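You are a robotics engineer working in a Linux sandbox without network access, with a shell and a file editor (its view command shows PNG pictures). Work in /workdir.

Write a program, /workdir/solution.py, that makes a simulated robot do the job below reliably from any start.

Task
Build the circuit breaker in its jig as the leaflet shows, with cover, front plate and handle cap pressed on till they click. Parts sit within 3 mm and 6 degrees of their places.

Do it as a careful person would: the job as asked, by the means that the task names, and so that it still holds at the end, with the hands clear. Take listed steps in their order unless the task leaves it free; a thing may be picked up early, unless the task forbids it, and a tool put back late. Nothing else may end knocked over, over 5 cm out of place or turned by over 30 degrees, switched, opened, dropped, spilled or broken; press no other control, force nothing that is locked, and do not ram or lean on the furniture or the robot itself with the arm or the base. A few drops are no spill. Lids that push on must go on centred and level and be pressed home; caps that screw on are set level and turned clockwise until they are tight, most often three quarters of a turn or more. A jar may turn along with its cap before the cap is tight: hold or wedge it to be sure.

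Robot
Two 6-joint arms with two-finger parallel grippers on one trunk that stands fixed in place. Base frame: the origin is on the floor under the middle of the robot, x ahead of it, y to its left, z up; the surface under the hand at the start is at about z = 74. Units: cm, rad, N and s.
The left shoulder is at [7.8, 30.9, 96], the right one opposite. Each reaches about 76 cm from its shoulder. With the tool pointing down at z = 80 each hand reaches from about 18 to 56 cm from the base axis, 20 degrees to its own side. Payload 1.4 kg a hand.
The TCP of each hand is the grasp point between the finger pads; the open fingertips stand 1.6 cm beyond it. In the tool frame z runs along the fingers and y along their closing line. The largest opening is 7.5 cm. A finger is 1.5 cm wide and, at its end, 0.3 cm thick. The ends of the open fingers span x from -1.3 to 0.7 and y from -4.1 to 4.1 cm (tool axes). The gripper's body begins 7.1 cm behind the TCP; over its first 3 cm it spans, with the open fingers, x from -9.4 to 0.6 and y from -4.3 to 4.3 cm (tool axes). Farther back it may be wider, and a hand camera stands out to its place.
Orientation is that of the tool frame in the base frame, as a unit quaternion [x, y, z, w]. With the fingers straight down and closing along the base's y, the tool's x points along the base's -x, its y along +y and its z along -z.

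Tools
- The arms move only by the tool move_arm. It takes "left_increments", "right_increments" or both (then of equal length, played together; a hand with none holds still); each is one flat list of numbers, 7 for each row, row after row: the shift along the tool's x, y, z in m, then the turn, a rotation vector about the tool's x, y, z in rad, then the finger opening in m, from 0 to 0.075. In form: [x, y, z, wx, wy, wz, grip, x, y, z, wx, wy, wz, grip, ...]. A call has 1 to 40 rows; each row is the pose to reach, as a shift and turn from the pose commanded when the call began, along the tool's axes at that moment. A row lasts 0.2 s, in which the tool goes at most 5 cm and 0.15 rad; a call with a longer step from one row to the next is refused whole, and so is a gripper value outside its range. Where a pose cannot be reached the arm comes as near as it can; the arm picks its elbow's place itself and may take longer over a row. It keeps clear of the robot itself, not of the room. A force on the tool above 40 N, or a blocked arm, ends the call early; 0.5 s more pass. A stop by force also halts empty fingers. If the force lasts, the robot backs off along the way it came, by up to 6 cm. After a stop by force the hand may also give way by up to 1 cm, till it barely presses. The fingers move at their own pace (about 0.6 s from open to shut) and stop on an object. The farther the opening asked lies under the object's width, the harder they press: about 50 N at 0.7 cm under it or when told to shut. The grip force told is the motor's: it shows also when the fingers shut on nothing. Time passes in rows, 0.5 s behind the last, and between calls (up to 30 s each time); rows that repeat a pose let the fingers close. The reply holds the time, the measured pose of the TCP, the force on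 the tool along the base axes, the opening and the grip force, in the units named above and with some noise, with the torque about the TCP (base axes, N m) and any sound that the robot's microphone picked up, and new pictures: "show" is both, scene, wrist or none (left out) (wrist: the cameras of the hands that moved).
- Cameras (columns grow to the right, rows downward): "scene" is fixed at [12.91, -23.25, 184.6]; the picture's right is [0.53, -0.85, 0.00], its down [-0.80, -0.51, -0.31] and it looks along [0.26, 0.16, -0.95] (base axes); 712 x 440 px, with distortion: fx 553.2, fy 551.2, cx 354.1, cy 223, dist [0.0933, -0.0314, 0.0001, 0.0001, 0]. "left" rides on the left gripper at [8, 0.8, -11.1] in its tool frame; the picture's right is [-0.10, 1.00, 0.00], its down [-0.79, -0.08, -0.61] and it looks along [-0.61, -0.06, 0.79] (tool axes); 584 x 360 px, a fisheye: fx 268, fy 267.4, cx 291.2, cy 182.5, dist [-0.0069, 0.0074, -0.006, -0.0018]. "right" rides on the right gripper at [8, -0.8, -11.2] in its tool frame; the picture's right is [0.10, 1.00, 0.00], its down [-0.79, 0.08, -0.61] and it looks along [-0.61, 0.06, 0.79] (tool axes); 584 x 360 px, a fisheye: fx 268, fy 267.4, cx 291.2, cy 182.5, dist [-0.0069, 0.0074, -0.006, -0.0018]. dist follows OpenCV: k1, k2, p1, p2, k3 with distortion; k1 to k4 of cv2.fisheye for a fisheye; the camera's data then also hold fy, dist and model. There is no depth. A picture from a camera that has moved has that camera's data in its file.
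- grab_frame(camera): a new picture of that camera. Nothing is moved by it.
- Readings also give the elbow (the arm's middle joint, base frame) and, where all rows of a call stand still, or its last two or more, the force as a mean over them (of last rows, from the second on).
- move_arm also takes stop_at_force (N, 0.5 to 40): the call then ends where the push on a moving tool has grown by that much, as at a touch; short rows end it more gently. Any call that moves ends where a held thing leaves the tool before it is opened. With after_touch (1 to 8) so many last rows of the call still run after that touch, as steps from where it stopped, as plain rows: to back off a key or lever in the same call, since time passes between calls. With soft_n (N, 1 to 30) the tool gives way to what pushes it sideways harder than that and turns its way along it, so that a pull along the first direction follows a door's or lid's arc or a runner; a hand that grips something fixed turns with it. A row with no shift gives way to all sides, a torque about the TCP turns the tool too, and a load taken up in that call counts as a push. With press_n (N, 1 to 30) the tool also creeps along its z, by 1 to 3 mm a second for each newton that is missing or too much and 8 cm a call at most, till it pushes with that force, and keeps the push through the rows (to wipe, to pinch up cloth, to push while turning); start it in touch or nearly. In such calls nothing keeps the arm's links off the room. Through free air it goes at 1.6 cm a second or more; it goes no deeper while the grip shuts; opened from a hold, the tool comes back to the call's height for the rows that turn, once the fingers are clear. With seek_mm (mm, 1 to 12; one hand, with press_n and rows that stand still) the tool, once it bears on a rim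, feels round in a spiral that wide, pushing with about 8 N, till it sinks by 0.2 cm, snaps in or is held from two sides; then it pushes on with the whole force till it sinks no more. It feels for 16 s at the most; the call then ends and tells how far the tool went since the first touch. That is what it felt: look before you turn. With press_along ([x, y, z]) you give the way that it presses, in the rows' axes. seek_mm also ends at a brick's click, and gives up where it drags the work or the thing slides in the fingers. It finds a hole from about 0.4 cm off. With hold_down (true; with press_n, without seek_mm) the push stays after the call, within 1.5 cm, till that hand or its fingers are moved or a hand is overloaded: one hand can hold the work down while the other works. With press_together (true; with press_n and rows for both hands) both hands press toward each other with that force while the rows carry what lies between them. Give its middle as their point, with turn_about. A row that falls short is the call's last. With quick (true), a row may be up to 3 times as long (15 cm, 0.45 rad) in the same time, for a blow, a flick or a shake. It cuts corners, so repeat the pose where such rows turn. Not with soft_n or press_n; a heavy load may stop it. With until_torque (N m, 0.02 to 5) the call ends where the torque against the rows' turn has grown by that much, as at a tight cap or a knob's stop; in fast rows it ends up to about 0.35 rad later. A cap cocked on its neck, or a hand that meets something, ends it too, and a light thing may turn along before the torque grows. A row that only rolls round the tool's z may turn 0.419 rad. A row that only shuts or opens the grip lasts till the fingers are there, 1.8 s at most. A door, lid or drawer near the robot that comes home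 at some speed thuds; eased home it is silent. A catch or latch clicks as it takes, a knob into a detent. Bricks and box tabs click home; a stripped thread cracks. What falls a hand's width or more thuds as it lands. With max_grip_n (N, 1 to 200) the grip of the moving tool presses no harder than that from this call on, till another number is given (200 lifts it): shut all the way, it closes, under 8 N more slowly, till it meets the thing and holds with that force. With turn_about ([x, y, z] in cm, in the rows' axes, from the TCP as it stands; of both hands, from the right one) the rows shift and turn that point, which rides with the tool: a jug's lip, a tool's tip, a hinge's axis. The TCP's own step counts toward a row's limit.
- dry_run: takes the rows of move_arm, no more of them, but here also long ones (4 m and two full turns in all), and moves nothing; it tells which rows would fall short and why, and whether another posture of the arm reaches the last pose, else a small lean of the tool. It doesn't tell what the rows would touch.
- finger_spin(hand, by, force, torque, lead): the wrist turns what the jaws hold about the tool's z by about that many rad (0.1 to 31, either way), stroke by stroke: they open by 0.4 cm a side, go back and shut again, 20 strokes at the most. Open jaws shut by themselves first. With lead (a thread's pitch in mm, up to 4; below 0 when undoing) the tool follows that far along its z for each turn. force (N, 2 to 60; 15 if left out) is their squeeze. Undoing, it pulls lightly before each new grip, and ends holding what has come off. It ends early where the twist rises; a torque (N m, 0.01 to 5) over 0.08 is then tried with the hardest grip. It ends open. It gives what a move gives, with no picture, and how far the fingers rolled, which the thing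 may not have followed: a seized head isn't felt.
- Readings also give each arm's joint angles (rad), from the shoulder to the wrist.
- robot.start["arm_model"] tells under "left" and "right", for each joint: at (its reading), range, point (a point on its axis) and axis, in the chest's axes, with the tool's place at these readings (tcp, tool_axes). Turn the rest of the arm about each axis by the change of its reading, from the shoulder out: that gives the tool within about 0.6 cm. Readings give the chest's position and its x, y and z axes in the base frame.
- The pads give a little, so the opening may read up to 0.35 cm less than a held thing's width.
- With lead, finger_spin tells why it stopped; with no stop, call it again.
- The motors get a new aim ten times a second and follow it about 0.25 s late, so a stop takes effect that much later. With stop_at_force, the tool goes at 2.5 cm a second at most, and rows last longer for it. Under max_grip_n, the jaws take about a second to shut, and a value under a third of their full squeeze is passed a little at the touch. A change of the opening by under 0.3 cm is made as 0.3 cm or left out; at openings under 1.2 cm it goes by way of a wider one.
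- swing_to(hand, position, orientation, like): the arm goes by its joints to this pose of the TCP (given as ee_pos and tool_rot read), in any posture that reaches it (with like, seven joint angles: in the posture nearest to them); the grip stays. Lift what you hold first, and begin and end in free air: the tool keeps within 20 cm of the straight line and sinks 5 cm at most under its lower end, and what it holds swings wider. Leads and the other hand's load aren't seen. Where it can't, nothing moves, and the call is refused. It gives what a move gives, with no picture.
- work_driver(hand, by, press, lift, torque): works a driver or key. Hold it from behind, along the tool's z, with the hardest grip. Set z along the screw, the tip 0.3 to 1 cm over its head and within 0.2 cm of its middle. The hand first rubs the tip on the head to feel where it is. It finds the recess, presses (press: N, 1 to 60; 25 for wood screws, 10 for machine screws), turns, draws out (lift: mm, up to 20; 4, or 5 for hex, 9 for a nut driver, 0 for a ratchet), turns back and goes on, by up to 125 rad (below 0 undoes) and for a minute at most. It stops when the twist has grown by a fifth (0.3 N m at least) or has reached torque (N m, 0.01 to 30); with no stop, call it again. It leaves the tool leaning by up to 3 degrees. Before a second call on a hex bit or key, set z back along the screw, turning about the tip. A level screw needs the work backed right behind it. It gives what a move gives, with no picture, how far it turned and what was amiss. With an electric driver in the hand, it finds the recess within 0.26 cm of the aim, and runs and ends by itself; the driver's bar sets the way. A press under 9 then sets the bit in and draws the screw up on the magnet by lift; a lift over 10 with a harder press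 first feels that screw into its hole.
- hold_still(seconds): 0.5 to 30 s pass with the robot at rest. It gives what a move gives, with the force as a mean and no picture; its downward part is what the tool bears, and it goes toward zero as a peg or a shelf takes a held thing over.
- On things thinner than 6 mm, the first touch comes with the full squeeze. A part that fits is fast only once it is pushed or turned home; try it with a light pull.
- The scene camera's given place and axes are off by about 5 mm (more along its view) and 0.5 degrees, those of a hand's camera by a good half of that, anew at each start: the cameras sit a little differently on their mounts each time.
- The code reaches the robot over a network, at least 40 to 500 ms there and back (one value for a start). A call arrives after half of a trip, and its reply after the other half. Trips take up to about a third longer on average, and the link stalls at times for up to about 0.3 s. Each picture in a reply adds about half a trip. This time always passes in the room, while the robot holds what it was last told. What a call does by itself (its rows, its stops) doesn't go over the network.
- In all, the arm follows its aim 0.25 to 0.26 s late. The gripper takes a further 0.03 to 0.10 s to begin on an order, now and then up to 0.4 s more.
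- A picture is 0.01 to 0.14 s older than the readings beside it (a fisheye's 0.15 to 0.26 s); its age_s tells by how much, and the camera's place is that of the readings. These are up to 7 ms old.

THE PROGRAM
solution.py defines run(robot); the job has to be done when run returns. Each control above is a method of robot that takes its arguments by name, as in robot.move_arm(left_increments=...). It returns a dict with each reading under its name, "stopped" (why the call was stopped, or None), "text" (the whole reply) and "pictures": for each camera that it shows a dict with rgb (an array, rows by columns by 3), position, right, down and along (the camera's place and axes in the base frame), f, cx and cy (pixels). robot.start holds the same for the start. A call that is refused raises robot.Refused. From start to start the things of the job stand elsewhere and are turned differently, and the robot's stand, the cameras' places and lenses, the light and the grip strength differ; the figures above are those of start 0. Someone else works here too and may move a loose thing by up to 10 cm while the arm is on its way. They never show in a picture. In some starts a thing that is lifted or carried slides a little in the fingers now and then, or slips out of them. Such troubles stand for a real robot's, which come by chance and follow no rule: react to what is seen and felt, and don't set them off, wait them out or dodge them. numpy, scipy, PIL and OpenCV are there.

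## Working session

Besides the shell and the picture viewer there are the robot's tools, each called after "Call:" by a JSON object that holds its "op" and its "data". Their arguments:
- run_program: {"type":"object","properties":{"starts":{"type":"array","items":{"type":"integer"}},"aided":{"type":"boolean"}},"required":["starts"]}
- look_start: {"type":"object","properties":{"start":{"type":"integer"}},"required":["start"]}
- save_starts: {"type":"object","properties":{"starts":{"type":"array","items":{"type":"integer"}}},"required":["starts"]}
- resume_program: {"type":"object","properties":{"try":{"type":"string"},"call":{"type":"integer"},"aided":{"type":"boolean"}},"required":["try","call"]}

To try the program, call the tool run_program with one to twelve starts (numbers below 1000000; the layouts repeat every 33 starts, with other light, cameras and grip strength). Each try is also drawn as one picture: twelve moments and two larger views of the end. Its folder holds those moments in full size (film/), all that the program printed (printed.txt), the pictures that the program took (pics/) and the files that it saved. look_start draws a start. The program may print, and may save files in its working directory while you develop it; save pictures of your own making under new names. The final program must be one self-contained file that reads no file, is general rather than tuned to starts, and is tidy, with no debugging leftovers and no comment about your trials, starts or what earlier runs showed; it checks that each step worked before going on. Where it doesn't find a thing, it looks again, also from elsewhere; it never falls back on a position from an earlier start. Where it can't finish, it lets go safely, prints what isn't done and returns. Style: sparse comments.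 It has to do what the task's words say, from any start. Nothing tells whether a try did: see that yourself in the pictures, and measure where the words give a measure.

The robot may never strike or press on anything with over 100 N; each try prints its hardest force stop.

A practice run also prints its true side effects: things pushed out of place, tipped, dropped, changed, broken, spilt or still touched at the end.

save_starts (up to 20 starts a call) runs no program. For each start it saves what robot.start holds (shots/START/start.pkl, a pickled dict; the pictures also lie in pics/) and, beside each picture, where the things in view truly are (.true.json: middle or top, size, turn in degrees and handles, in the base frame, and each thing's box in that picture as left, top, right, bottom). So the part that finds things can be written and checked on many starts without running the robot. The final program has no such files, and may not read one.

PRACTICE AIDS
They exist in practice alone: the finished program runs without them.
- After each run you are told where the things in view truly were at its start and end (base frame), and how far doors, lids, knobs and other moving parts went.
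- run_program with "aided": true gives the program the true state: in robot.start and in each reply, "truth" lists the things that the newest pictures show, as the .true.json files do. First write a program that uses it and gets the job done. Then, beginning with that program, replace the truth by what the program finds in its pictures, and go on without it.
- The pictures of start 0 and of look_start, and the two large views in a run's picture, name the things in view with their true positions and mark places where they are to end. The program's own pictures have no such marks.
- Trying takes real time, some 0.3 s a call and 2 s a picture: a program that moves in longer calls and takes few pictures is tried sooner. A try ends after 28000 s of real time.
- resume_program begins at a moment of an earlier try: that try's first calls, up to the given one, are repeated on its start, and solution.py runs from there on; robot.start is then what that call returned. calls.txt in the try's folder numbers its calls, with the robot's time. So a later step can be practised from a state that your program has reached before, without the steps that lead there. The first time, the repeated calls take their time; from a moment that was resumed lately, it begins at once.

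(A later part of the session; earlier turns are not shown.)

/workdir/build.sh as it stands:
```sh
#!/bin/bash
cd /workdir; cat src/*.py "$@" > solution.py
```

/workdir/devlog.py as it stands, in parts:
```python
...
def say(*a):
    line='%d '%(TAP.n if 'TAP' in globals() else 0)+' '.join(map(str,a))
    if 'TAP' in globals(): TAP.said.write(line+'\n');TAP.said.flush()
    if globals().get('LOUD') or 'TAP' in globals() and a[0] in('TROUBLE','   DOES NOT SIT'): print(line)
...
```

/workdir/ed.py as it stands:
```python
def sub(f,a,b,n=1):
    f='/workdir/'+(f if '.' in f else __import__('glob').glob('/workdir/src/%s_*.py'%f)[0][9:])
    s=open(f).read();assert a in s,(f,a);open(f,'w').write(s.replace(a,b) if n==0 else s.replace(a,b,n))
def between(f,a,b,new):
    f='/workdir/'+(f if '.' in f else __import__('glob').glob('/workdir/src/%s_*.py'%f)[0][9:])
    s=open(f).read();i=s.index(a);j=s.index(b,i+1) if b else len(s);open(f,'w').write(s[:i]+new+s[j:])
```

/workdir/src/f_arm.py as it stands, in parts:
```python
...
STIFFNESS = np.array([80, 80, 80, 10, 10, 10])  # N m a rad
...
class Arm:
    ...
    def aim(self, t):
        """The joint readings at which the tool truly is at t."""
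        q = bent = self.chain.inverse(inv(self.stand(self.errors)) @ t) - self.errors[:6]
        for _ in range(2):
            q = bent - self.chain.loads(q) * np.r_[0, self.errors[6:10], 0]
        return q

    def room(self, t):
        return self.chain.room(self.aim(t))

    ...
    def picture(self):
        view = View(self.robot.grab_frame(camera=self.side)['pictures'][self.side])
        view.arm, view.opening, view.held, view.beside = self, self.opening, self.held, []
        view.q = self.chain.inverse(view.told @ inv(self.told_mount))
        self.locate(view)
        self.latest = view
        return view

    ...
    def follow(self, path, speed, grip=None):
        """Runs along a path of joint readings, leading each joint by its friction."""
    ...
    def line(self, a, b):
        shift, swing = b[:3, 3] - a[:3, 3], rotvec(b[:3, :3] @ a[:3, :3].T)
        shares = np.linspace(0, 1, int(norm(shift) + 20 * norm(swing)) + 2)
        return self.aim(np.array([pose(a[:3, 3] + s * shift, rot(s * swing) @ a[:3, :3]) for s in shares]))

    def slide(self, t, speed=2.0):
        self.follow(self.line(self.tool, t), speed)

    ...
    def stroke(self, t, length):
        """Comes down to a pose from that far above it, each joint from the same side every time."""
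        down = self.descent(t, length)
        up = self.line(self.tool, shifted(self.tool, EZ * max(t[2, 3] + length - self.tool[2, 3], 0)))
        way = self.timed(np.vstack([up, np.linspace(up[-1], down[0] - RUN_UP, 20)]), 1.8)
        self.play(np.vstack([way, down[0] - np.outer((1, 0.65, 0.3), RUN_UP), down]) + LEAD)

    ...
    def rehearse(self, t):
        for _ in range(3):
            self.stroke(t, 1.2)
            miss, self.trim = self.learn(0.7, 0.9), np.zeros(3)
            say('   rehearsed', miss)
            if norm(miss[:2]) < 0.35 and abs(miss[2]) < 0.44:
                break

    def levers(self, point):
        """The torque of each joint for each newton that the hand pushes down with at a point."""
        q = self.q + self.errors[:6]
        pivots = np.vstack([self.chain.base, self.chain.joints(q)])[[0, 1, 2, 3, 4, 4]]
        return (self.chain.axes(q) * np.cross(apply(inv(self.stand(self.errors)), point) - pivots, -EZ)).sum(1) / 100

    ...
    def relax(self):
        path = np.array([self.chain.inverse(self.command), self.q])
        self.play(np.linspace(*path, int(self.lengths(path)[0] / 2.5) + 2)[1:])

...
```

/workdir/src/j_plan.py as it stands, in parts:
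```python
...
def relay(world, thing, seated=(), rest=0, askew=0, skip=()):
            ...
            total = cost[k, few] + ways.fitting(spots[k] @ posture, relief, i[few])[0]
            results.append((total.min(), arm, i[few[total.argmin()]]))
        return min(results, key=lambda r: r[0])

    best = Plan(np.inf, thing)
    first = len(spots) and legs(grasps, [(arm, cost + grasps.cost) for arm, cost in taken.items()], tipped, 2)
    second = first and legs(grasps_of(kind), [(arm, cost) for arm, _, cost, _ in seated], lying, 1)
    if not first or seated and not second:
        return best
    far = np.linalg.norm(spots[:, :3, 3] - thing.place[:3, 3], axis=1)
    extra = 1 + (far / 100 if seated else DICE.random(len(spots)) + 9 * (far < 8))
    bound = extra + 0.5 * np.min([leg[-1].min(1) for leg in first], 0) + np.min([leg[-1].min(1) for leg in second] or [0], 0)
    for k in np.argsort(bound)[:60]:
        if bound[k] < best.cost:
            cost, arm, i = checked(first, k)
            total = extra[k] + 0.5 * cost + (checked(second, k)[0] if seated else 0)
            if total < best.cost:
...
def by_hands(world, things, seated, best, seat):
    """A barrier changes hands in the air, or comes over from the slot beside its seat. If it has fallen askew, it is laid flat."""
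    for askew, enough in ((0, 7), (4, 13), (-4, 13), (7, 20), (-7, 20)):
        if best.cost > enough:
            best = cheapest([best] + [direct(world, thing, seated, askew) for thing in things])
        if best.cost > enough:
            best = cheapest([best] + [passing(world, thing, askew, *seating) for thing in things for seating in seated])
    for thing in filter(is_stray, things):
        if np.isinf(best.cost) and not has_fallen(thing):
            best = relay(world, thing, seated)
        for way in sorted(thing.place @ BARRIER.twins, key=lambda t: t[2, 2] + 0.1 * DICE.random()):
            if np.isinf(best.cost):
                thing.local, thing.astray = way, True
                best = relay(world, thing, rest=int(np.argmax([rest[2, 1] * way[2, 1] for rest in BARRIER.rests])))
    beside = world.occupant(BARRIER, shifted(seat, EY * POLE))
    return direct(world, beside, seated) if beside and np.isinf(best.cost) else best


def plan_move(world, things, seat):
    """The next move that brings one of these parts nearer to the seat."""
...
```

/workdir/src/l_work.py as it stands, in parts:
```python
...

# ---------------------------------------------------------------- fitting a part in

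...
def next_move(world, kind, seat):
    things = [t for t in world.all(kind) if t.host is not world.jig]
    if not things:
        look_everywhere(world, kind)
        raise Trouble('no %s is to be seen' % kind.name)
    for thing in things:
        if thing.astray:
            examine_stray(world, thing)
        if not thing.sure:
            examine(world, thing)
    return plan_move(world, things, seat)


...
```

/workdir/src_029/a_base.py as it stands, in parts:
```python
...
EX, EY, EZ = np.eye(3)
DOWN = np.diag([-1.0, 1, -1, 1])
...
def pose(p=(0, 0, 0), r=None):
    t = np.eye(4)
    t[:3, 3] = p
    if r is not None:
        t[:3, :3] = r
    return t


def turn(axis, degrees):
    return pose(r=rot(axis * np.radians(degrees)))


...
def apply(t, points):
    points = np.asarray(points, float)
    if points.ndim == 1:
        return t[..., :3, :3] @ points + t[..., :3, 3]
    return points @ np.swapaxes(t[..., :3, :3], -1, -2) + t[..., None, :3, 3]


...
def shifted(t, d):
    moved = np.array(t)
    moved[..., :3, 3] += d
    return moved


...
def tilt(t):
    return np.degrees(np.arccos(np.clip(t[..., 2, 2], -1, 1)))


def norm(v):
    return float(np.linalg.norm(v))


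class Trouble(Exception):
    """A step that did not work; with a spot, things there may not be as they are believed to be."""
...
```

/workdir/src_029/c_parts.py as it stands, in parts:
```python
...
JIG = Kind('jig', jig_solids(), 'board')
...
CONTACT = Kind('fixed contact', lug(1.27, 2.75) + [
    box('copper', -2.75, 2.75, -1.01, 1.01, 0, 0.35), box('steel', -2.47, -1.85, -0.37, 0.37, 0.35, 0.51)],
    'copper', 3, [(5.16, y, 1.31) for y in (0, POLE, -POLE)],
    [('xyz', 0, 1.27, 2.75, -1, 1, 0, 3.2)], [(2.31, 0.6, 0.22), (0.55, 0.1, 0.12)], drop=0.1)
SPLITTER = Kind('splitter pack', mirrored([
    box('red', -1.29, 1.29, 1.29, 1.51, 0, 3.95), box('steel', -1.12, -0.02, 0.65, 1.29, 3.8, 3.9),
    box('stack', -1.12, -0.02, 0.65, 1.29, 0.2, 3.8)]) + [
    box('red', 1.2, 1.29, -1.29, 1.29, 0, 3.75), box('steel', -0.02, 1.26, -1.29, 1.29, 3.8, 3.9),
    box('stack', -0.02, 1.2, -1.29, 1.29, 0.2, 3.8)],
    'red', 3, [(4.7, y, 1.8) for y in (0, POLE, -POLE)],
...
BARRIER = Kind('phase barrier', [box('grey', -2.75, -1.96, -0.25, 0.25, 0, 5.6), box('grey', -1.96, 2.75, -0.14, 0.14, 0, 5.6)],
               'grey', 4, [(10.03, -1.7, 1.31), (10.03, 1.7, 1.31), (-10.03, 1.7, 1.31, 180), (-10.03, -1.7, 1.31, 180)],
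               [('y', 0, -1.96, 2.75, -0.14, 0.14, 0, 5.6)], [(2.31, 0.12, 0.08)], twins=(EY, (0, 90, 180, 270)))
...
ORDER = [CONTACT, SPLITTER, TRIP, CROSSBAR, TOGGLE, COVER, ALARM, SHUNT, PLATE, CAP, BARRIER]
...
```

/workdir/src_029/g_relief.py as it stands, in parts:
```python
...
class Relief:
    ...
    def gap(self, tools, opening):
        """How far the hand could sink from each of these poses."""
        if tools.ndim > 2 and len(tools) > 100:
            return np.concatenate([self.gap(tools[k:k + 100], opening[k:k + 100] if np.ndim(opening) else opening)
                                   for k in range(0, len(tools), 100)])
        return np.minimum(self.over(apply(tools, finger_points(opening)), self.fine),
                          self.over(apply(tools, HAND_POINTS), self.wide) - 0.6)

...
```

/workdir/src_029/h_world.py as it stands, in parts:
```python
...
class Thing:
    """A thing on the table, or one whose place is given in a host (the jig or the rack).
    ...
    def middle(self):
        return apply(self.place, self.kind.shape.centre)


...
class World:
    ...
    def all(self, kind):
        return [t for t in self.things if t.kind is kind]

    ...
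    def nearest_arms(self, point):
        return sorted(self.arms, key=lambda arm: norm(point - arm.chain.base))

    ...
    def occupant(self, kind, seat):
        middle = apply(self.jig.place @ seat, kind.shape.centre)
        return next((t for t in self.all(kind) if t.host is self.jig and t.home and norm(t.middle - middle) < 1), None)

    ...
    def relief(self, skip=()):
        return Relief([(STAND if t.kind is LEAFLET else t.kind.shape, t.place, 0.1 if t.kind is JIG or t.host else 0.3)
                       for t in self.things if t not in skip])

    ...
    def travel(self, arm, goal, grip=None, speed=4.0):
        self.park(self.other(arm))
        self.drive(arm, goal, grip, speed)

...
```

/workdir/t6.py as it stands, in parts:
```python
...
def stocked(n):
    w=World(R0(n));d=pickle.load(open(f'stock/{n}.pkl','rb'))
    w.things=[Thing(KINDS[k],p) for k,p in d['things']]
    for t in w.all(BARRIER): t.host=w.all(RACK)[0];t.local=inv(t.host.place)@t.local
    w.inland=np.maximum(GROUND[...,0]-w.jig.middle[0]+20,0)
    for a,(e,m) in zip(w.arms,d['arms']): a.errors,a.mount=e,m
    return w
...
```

```bash
cd /workdir && sed -n 1,106p src/a_base.py | grep -n "^def \|^class \|^[A-Z]" && cat > e1.py <<'E'
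from ed import *
sub('l','''# ---------------------------------------------------------------- fitting a part in''','''def drag_poses(world, arm, thing):
    """The poses at which the shut fingertips begin and end drawing a part nearer by its top, if there is room for that."""
    relief, (x, y, _), found = world.relief([thing]), thing.middle - arm.chain.base, []
    bearing, points = np.degrees(np.arctan2(y, x)), apply(thing.place, thing.kind.shape.marks)
    top = points[points[:, 2] > points[:, 2].max() - 0.3].mean(0)
    for aside, lean, roll in itertools.product((0, 20, -20, 40, -40), range(30, 75, 3), (-90, 90)):
        out = turn(EZ, bearing + aside)[:3, 0]
        first = shifted(turn(EZ, bearing) @ turn(EY, -lean) @ DOWN @ turn(EZ, roll) @ pose(EZ * -1.63), top + 0.5 * out + 0.2 * EZ)
        way = np.array([shifted(first, -out * s) for s in range(9)])
        free = relief.over(points - out * np.arange(9)[:, None, None], relief.fine).min() > -0.4
        if free and arm.room(way).min() > 0 and relief.gap(way, 0.0).min() > 0.5:
            found.append((lean + abs(aside) / 4, way[[0, -1]]))
    return min(found, key=lambda f: f[0], default=(0, ()))[1]


def draw_near(world, thing):
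    arm = world.nearest_arms(thing.middle)[0]
    way = drag_poses(world, arm, thing)
    if len(way):
        over = shifted(way[0], EZ * 3)
        say('   drag', way[0][:3, 3], way[1][:3, 3], tilt(way[0] @ DOWN))
        world.travel(arm, shifted(over, EZ * 3), 0)
        arm.rehearse(over)
        arm.stroke(way[0], 3)
        say('   at', (arm.tool - way[0])[:3, 3], arm.force)
        arm.follow(arm.line(*way) + 3 * arm.levers(thing.middle) / STIFFNESS, 0.6)
        say('   at', (arm.tool - way[1])[:3, 3], arm.force)
        arm.picture()  # dev
        arm.relax()
        arm.slide(shifted(arm.tool, EZ * 6), 1.2)


# ---------------------------------------------------------------- fitting a part in''')
sub('j','''    if np.isinf(best.cost):
        raise Trouble('it cannot be taken hold of where it lies', things[0].middle)
    return best''','''    return best''')
sub('l','''    return plan_move(world, things, seat)
''','''    plan, middle = plan_move(world, things, seat), things[0].middle
    if np.isinf(plan.cost):
        if kind is not BARRIER and min(norm(middle - arm.chain.base) for arm in world.arms) > 58:
            draw_near(world, things[0])
        raise Trouble('the %s cannot be taken hold of where it lies' % kind.name, middle)
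    return plan
''')
E
python3 e1.py; ./py <<'E'
import t6
w=t6.stocked(13);a=w.arms[0]
t=[t for t in w.all(SPLITTER) if t.middle[0]>70][0]
w.things=[x for x in w.things if x.kind is not CONTACT and (x.kind is not SPLITTER or x is t)]
w.things=[t6.Thing(x.kind,x.place) if False else x for x in w.things]
t0=time.time();way=t6.drag_poses(w,a,t);print(time.time()-t0,way,tilt(way[0]@DOWN),np.degrees(a.aim(way)))
E
```

```text
13:EX, EY, EZ = np.eye(3)
14:DOWN = np.diag([-1.0, 1, -1, 1])
19:def skew(v):
23:def rot(v):
31:def rotvec(r):
39:def pose(p=(0, 0, 0), r=None):
47:def turn(axis, degrees):
51:def inv(t):
58:def apply(t, points):
65:def twist(d):
69:def untwist(t):
73:def adjoint(t):
79:def shifted(t, d):
85:def heading(t):
89:def tilt(t):
93:def norm(v):
97:class Trouble(Exception):
105:class OutOfReach(Trouble):Traceback (most recent call last):
  File "/workdir/q_22829.py", line 7, in <module>
    t0=time.time();way=t6.drag_poses(w,a,t);print(time.time()-t0,way,tilt(way[0]@DOWN),np.degrees(a.aim(way)))
                                                                          ~~~^^^
IndexError: tuple index out of range
```

```bash
cd /workdir && ./py <<'E'
import t6
w=t6.stocked(13);arm=w.arms[0]
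thing=[t for t in w.all(t6.SPLITTER) if t.middle[0]>70][0]
w.things=[x for x in w.things if x.kind is not t6.CONTACT and (x.kind is not t6.SPLITTER or x is thing)]
relief, (x, y, _), found = w.relief([thing]), thing.middle - arm.chain.base, []
bearing, points = np.degrees(np.arctan2(y, x)), apply(thing.place, thing.kind.shape.marks)
top = points[points[:, 2] > points[:, 2].max() - 0.3].mean(0);print(top,bearing)
for aside, lean, roll in itertools.product((0, -20), range(50, 75, 4), (-90, 90)):
    out = turn(EZ, bearing + aside)[:3, 0]
    first = shifted(turn(EZ, bearing) @ turn(EY, -lean) @ DOWN @ turn(EZ, roll) @ pose(EZ * -1.63), top + 0.5 * out + 0.2 * EZ)
    way = np.array([shifted(first, -out * s) for s in range(9)])
    print(aside,lean,roll,'%.2f'%relief.over(points - out * np.arange(9)[:, None, None], relief.fine).min(),arm.room(way)[[0,-1]],relief.gap(way, 0.0))
E
rm -f q_*.py
```

```text
[78.86 16.7  77.84] -10.445777749580309
0 50 -90 0.00 [-0.3   0.56] [3.8  3.8  3.8  3.8  3.8  3.8  3.8  2.65 2.65]
0 50 90 0.00 [-0.3   0.53] [1.84 1.84 1.84 1.96 3.14 3.8  3.8  3.8  3.8 ]
0 54 -90 0.00 [-0.3   0.56] [3.79 3.79 3.79 3.79 3.79 3.08 3.08 1.71 1.71]
0 54 90 0.00 [-0.3   0.52] [1.17 1.17 1.17 2.53 3.77 3.79 3.79 3.79 3.61]
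0 58 -90 0.00 [-0.07  0.55] [ 3.78  3.78  3.78  3.22  3.22  1.98  1.98  0.75 -0.4 ]
0 58 90 0.00 [-0.07  0.52] [0.49 0.49 0.61 1.91 3.21 3.78 3.78 3.32 2.7 ]
0 62 -90 0.00 [0.11 0.55] [ 3.05  3.05  1.96  1.96  0.86  0.86 -0.24 -0.24 -1.26]
0 62 90 0.00 [0.11 0.51] [-0.19 -0.19 -0.07  1.28  2.64  3.43  2.32  2.32  1.78]
0 66 -90 0.00 [0.21 0.54] [ 1.62  1.62  0.67  0.67 -0.28 -0.28 -1.23 -1.23 -2.13]
0 66 90 0.00 [0.21 0.51] [-0.87 -0.87 -0.75  0.65  2.05  2.75  1.3   0.83  0.35]
0 70 -90 0.00 [0.26 0.54] [ 0.17  0.17 -0.63 -0.63 -1.43 -1.43 -2.23 -2.23 -3.01]
0 70 90 0.00 [0.26 0.5 ] [-1.55 -1.55 -1.55  0.01  2.07  2.07  0.26 -0.14 -0.54]
0 74 -90 0.00 [0.29 0.53] [-1.3  -1.3  -1.94 -1.94 -2.59 -2.59 -3.23 -3.23 -3.88]
0 74 90 0.00 [0.29 0.5 ] [-2.22 -2.22 -2.22 -2.1   1.4   1.4  -0.8  -1.12 -1.44]
-20 50 -90 0.00 [-0.3   0.59] [3.8  3.8  3.8  3.8  3.8  3.8  3.8  3.8  2.65]
-20 50 90 0.00 [-0.3   0.49] [1.84 1.84 1.96 3.14 3.8  3.8  3.8  3.8  3.8 ]
-20 54 -90 0.00 [-0.3   0.58] [3.79 3.79 3.79 3.79 3.79 3.79 3.08 1.71 1.71]
-20 54 90 0.00 [-0.3   0.49] [1.17 1.17 1.29 3.77 3.79 3.79 3.79 3.79 3.79]
-20 58 -90 0.00 [-0.05  0.58] [3.78 3.78 3.78 3.22 3.22 1.98 1.98 0.75 0.75]
-20 58 90 0.00 [-0.06  0.49] [0.49 0.49 0.61 3.21 3.78 3.78 3.78 3.78 3.32]
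-20 62 -90 0.00 [0.12 0.57] [ 3.05  3.05  3.05  1.96  1.96  0.86  0.86 -0.24 -0.24]
-20 62 90 0.00 [0.11 0.49] [-0.19 -0.19 -0.07  2.64  3.43  3.43  3.43  2.32  1.78]
-20 66 -90 0.00 [0.21 0.56] [ 1.62  1.62  0.67  0.67  0.67 -0.28 -0.28 -1.23 -1.23]
-20 66 90 0.00 [0.21 0.49] [-0.87 -0.87 -0.75  2.05  2.75  2.75  2.75  1.3   0.83]
-20 70 -90 0.00 [0.27 0.55] [ 0.17  0.17 -0.63 -0.63 -1.43 -1.43 -1.43 -2.23 -2.23]
-20 70 90 0.00 [0.27 0.49] [-1.55 -1.55 -1.43  2.07  2.07  2.07  2.07  0.26 -0.14]
-20 74 -90 0.00 [0.3  0.55] [-1.3  -1.3  -1.94 -1.94 -2.59 -2.59 -2.59 -3.23 -3.23]
-20 74 90 0.00 [0.29 0.48] [-2.22 -2.22 -2.1   1.4   1.4   1.4  -0.8  -0.8  -1.3 ]
```

```bash
cd /workdir && cat > e1.py <<'E'
from ed import *
between('l','def drag_poses','def draw_near','''def drag_way(world, arm, thing):
    """The poses by which the shut fingertips draw a part nearer by its top, if there is room for that."""
    relief, (x, y, _), steps = world.relief([thing]), thing.middle - arm.chain.base, np.arange(9)
    bearing, points = np.degrees(np.arctan2(y, x)), apply(thing.place, thing.kind.shape.marks)
    top = points[points[:, 2] > points[:, 2].max() - 0.3].mean(0) + 0.2 * EZ
    for aside, lean, roll in itertools.product((0, 20, -20, 40, -40), range(40, 75, 2), (-90, 90)):
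        shifts = np.outer(0.5 - steps, turn(EZ, bearing + aside)[:3, 0])
        way = np.array([pose(top + shift) @ turn(EZ, bearing) @ turn(EY, 2 * k - lean) @ DOWN @ turn(EZ, roll) @ pose(EZ * -1.63)
                        for k, shift in enumerate(shifts)])
        if arm.room(way).min() > 0 and min(relief.gap(way, 0.0).min(), relief.over(points + shifts[1:, None] + EZ, relief.fine).min()) > 0.6:
            return way


''')
sub('l','''    way = drag_poses(world, arm, thing)
    if len(way):''','''    way = drag_way(world, arm, thing)
    if way is not None:''')
sub('l',"way[1][:3, 3], tilt","way[-1][:3, 3], tilt")
sub('l',"arm.line(*way)","arm.aim(way)")
sub('l',"(arm.tool - way[1])","(arm.tool - way[-1])")
E
python3 e1.py; ./py <<'E'
import t6
w=t6.stocked(13);a=w.arms[0]
t=[t for t in w.all(t6.SPLITTER) if t.middle[0]>70][0]
w.things=[x for x in w.things if x.kind is not t6.CONTACT and (x.kind is not t6.SPLITTER or x is t)]
t0=time.time();way=t6.drag_way(w,a,t);print(time.time()-t0,way[[0,-1]],tilt(way[0]@DOWN),np.degrees(a.aim(way)),3*a.levers(t.middle)/STIFFNESS)
E
rm -f q_*.py; cat only.py | head -20; rm -f resume.txt
```

```text
0.04864788055419922 [[[-0.18 -0.49  0.85 77.96]
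  [-0.98  0.09 -0.16 16.87]
  [-0.   -0.87 -0.5  78.85]
  [ 0.    0.    0.    1.  ]]

 [[-0.18 -0.71  0.68 70.37]
  [-0.98  0.13 -0.13 18.27]
  [-0.   -0.69 -0.72 79.21]
  [ 0.    0.    0.    1.  ]]] 59.99999999999999 [[ -5.26  -3.62  19.38  15.21   2.86 -86.87]
 [ -5.21  -7.71  26.11  14.59   2.83 -86.71]
 [ -5.16 -10.97  31.15  14.84   2.79 -86.56]
 [ -5.11 -13.76  35.24  15.57   2.75 -86.4 ]
 [ -5.06 -16.23  38.67  16.63   2.7  -86.24]
 [ -5.01 -18.46  41.61  17.94   2.64 -86.09]
 [ -4.96 -20.49  44.17  19.43   2.58 -85.93]
 [ -4.91 -22.36  46.41  21.08   2.51 -85.78]
 [ -4.86 -24.08  48.39  22.84   2.43 -85.63]] [ 0.    0.03  0.02  0.1   0.08 -0.01]

def open_steps(world):
    return [(BARRIER, seat) for seat in BARRIER.seats if not world.all(JIG) or not world.occupant(BARRIER, seat)]
_travel=World.travel;DROPS=[0]
def _drop(world,arm,goal,*a):
    if arm.held and arm.held.width<1 and norm((arm.tool[:3,3]-world.all(RACK)[0].middle)[:2])<9 and arm.tool[2,3]<84:
        DROPS[0]+=1
        if DROPS[0] in (1,3):
            rng=np.random.default_rng(int(world.jig.middle[0]*1e6)+DROPS[0])
            world.park(world.other(arm));rows=arm.timed(route(arm,goal,world.relief()),4.0);k=min(int(rng.integers(3,7) if DROPS[0]==1 else rng.integers(6,12)),len(rows)-1)
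            arm.play(rows[:k-2]);arm.held=None;arm.play(rows[k-2:k+1],3.0);say('DROPPED',k,arm.tool[:3,3])
            raise Trouble('the phase barrier slipped out of the fingers',arm.tool[:3,3])
    _travel(world,arm,goal,*a)
World.travel=_drop
```

```bash
cd /workdir && cat > only2.py <<'E'

def open_steps(world):
    return [(kind, seat) for kind in ORDER[:2] for seat in kind.seats if not world.all(JIG) or not world.occupant(kind, seat)]
E
./build.sh only2.py devlog.py
```

```text
(no output)
```

Call:
{"op": "run_program", "data": {"starts": [13,46]}}

```text
start 13: the program ran to its end; ended at 752 s after 257 calls; force stops 0; side effects: none; picture: runs/031_start13/film.png
truly, at the start (base frame, cm): fixed contact middle [41.9, 28.5, 75.7], turned -78.0 degrees; splitter pack middle [56.9, 18.7, 76.0], turned -30.0 degrees; trip unit middle [68.2, 7.6, 76.2], turned -166.0 degrees; fixed contact middle [38.4, 5.5, 75.7], turned -25.0 degrees; splitter pack middle [42.1, -2.8, 76.0], turned -107.0 degrees; trip unit middle [68.4, -19.0, 76.2], turned 102.0 degrees; fixed contact middle [60.4, 10.0, 75.7], turned -131.0 degrees; splitter pack middle [78.7, 18.0, 76.0], turned -42.0 degrees; trip unit middle [38.5, -22.4, 76.2], turned 4.0 degrees; contact crossbar middle [44.0, 19.4, 75.3], turned 5.0 degrees; toggle mechanism middle [42.0, 37.2, 77.8], turned 28.0 degrees; alarm switch middle [40.0, -11.2, 75.1], turned 126.0 degrees; shunt release middle [47.1, -48.0, 75.1], turned 76.0 degrees; phase barrier middle [51.1, 29.0, 77.3], turned 0.0 degrees; phase barrier middle [53.7, 29.0, 77.3], turned 0.0 degrees; phase barrier middle [56.3, 29.0, 77.3], turned 0.0 degrees
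truly, at the end (base frame, cm): fixed contact middle [60.2, -1.6, 77.0], turned -90.0 degrees; splitter pack middle [59.7, -1.6, 77.8], turned -90.0 degrees; trip unit middle [68.2, 7.6, 76.2], turned -166.0 degrees; fixed contact middle [60.2, -5.0, 77.0], turned -90.0 degrees; splitter pack middle [59.8, -5.0, 77.8], turned -90.0 degrees; trip unit middle [68.4, -19.0, 76.2], turned 102.0 degrees; fixed contact middle [60.2, -8.4, 77.0], turned -90.0 degrees; splitter pack middle [59.7, -8.4, 77.8], turned 90.0 degrees; trip unit middle [38.5, -22.4, 76.2], turned 4.0 degrees; contact crossbar middle [44.0, 19.4, 75.3], turned 5.0 degrees; toggle mechanism middle [42.0, 37.2, 77.8], turned 28.0 degrees; alarm switch middle [40.0, -11.2, 75.1], turned 126.0 degrees; shunt release middle [47.1, -48.0, 75.1], turned 76.0 degrees; phase barrier middle [51.1, 29.0, 77.3], turned 0.0 degrees; phase barrier middle [53.7, 29.0, 77.3], turned 0.0 degrees; phase barrier middle [56.3, 29.0, 77.3], turned 0.0 degrees
173 TROUBLE the splitter pack cannot be taken hold of where it lies
186 TROUBLE the splitter pack cannot be taken hold of where it lies
191 TROUBLE the splitter pack is not where it was
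209 TROUBLE the splitter pack cannot be taken hold of where it lies
The circuit breaker is built.
calls 257 pictures 73 real 779 cpu 174 MB 266

start 46: the program ran to its end; ended at 880 s after 315 calls; force stops 0; side effects: none; picture: runs/031_start46/film.png
truly, at the start (base frame, cm): fixed contact middle [41.9, 28.5, 75.7], turned -78.0 degrees; splitter pack middle [56.9, 18.7, 76.0], turned -30.0 degrees; trip unit middle [68.2, 7.6, 76.2], turned -166.0 degrees; fixed contact middle [38.4, 5.5, 75.7], turned -25.0 degrees; splitter pack middle [42.1, -2.8, 76.0], turned -107.0 degrees; trip unit middle [68.4, -19.0, 76.2], turned 102.0 degrees; fixed contact middle [60.4, 10.0, 75.7], turned -131.0 degrees; splitter pack middle [78.7, 18.0, 76.0], turned -42.0 degrees; trip unit middle [38.5, -22.4, 76.2], turned 4.0 degrees; contact crossbar middle [44.0, 19.4, 75.3], turned 5.0 degrees; toggle mechanism middle [42.0, 37.2, 77.8], turned 28.0 degrees; alarm switch middle [40.0, -11.2, 75.1], turned 126.0 degrees; shunt release middle [47.1, -48.0, 75.1], turned 76.0 degrees; phase barrier middle [51.1, 29.0, 77.3], turned 0.0 degrees; phase barrier middle [53.7, 29.0, 77.3], turned 0.0 degrees; phase barrier middle [56.3, 29.0, 77.3], turned 0.0 degrees
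truly, at the end (base frame, cm): fixed contact middle [60.2, -1.6, 77.0], turned -90.0 degrees; splitter pack middle [59.7, -1.7, 77.8], turned -90.0 degrees; trip unit middle [68.2, 7.6, 76.2], turned -166.0 degrees; fixed contact middle [60.1, -5.0, 77.0], turned -90.0 degrees; splitter pack middle [59.8, -5.1, 77.8], turned -90.0 degrees; trip unit middle [68.4, -19.0, 76.2], turned 102.0 degrees; fixed contact middle [60.2, -8.5, 77.0], turned -90.0 degrees; splitter pack middle [76.2, 20.0, 75.5], turned 57.0 degrees; trip unit middle [38.5, -22.4, 76.2], turned 4.0 degrees; contact crossbar middle [40.2, 23.4, 75.3], turned 9.0 degrees; toggle mechanism middle [42.0, 37.2, 77.8], turned 28.0 degrees; alarm switch middle [40.0, -11.2, 75.1], turned 126.0 degrees; shunt release middle [47.1, -48.0, 75.1], turned 76.0 degrees; phase barrier middle [51.1, 29.0, 77.3], turned 0.0 degrees; phase barrier middle [53.7, 29.0, 77.3], turned 0.0 degrees; phase barrier middle [56.3, 29.0, 77.3], turned 0.0 degrees
132    DOES NOT SIT
144    DOES NOT SIT
144 TROUBLE the fixed contact is not in its place
150 TROUBLE the fixed contact is not in its place
250 TROUBLE the splitter pack cannot be taken hold of where it lies
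263 TROUBLE the splitter pack cannot be taken hold of where it lies
275 TROUBLE the splitter pack cannot be taken hold of where it lies
280 TROUBLE the splitter pack is not where it was
284 TROUBLE the splitter pack is not where it was
288 TROUBLE the splitter pack is not where it was
292 TROUBLE the splitter pack is not where it was
298 TROUBLE the splitter pack is not where it was
302 TROUBLE the splitter pack is not where it was
306 TROUBLE the splitter pack is not where it was
310 TROUBLE the splitter pack is not where it was
314 TROUBLE the splitter pack is not where it was
Stopped: the splitter pack is not where it was. Not fitted: splitter pack.
calls 315 pictures 97 real 916 cpu 200 MB 250
```

```bash
cd /workdir && ls && wc -l src/*.py && awk '$1>=115 && $1<=155' runs/031_start46/say.txt | cut -c1-220
```

```text
an1.py
ba.py
brief.py
build.sh
cal37.pkl
crops.py
dev.py
devlog.py
e1.py
ed.py
fake.py
final.py
fit2.py
fit3.py
fit4.py
fit5.py
fit6.py
fit7.py
fit_finger.pkl
fitfinger.py
fitpart.py
fk2.py
fkfit.py
fuse1.py
fuse2.py
geo.py
jigm.py
old
only.py
only2.py
p1.py
p2.py
p3.py
partm.py
pics
py
redo.py
runs
shots
shrink.py
sight.pkl
slam0.py
solution.py
src
src_016
src_017
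src_018
src_020
src_021
src_023
src_025
src_026
src_028
src_029
start0
stat_end.py
stat_sight.py
stats1.py
stock
stress.py
swell.pkl
t1.py
t10.py
t11.py
t12.py
t13.py
t14.py
t15.py
t16.py
t17.py
t18.py
t19.py
t2.py
t20.py
t21.py
t22.py
t23.py
t24.py
t25.py
t26.py
t27.py
t28.pkl
t28.py
t29.pkl
t29.py
t3.py
t30.pkl
t30.py
t31.py
t31.txt
t4.py
t40.py
t41.py
t42.py
t43.py
t44.py
t45.py
t46.py
t47.py
t48.py
t49.py
t5.py
t50.pkl
t50.py
t51.py
t6.py
t60.pkl
t60.py
t61.py
t7.py
t8.py
t9.py
tidy.py
tones.py
v
x1.py
x2.py
x3.py
x4.py
x5.py
xlib.py
   106 src/a_base.py
   124 src/b_shape.py
   159 src/c_parts.py
   197 src/d_view.py
    80 src/e_chain.py
   195 src/f_arm.py
    84 src/g_relief.py
   177 src/h_world.py
   320 src/i_find.py
   388 src/j_plan.py
   452 src/k_close.py
   446 src/l_work.py
  2728 total
116    rehearsed [-0.12 -0.03 -0.26]
117    jig 0.71 674 [ 0.02 -0.38 -0.07] [-0.29  0.15 -0.37]
117    still 0.61 of 0.61
120    jig 0.73 510 [-0.14 -0.05 -0.05] [0.22 0.09 0.  ]
120    side 0.50 [0.05 0.   0.  ] [ 0.   -0.56 -0.  ]
121    peck [-0.09 -0.02  0.77] [-0.1   0.43  0.03] 0.85 [0.  0.8 0.9] False
122    peck [0.07 0.04 0.14] [ 0.17 -0.06 -0.03] -0.03 [-0.4  0.1  1.2] False
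123    peck [0.18 0.04 0.04] [ 0.28 -0.27 -0.  ] -0.91 [-0.8 -0.3  6. ] False
123    aim [-0. -0.] through 0.97 drop 0.26
123    end [ 0.2  -0.34 -0.02]
125    WEDGED 2.2 2.51
128    jig 0.66 724 [-0.01 -0.32  0.09] [-0.21 -0.1  -0.36]
128    sits 0.75 109
128    off [-0.33 -0.22  1.56] [ 0.57  0.5  -0.18] misfit 194.6
132    jig 0.60 1000 [ 0.07 -0.34  0.08] [-0.32  0.05 -0.34]
132    sits 0.13 83
132    DOES NOT SIT
137    pressed 8 [-0.9  0.8  4.9] False
141    jig 0.59 730 [-0.02 -0.27  0.03] [-0.08 -0.03 -0.29]
141    sits 0.30 36
144    jig 0.60 993 [ 0.05 -0.33  0.06] [-0.26  0.08 -0.33]
144    sits 0.11 74
144    DOES NOT SIT
144 TROUBLE the fixed contact is not in its place
144 MARK 1
146    jig 0.61 1006 [-0.   -0.22  0.06] [-0.29  0.17 -0.18]
146    sits 0.11 86
150    jig 0.57 839 [-0.04  0.04  0.03] [ 0.25 -0.04  0.09]
150    sits 0.08 67
150 TROUBLE the fixed contact is not in its place
```

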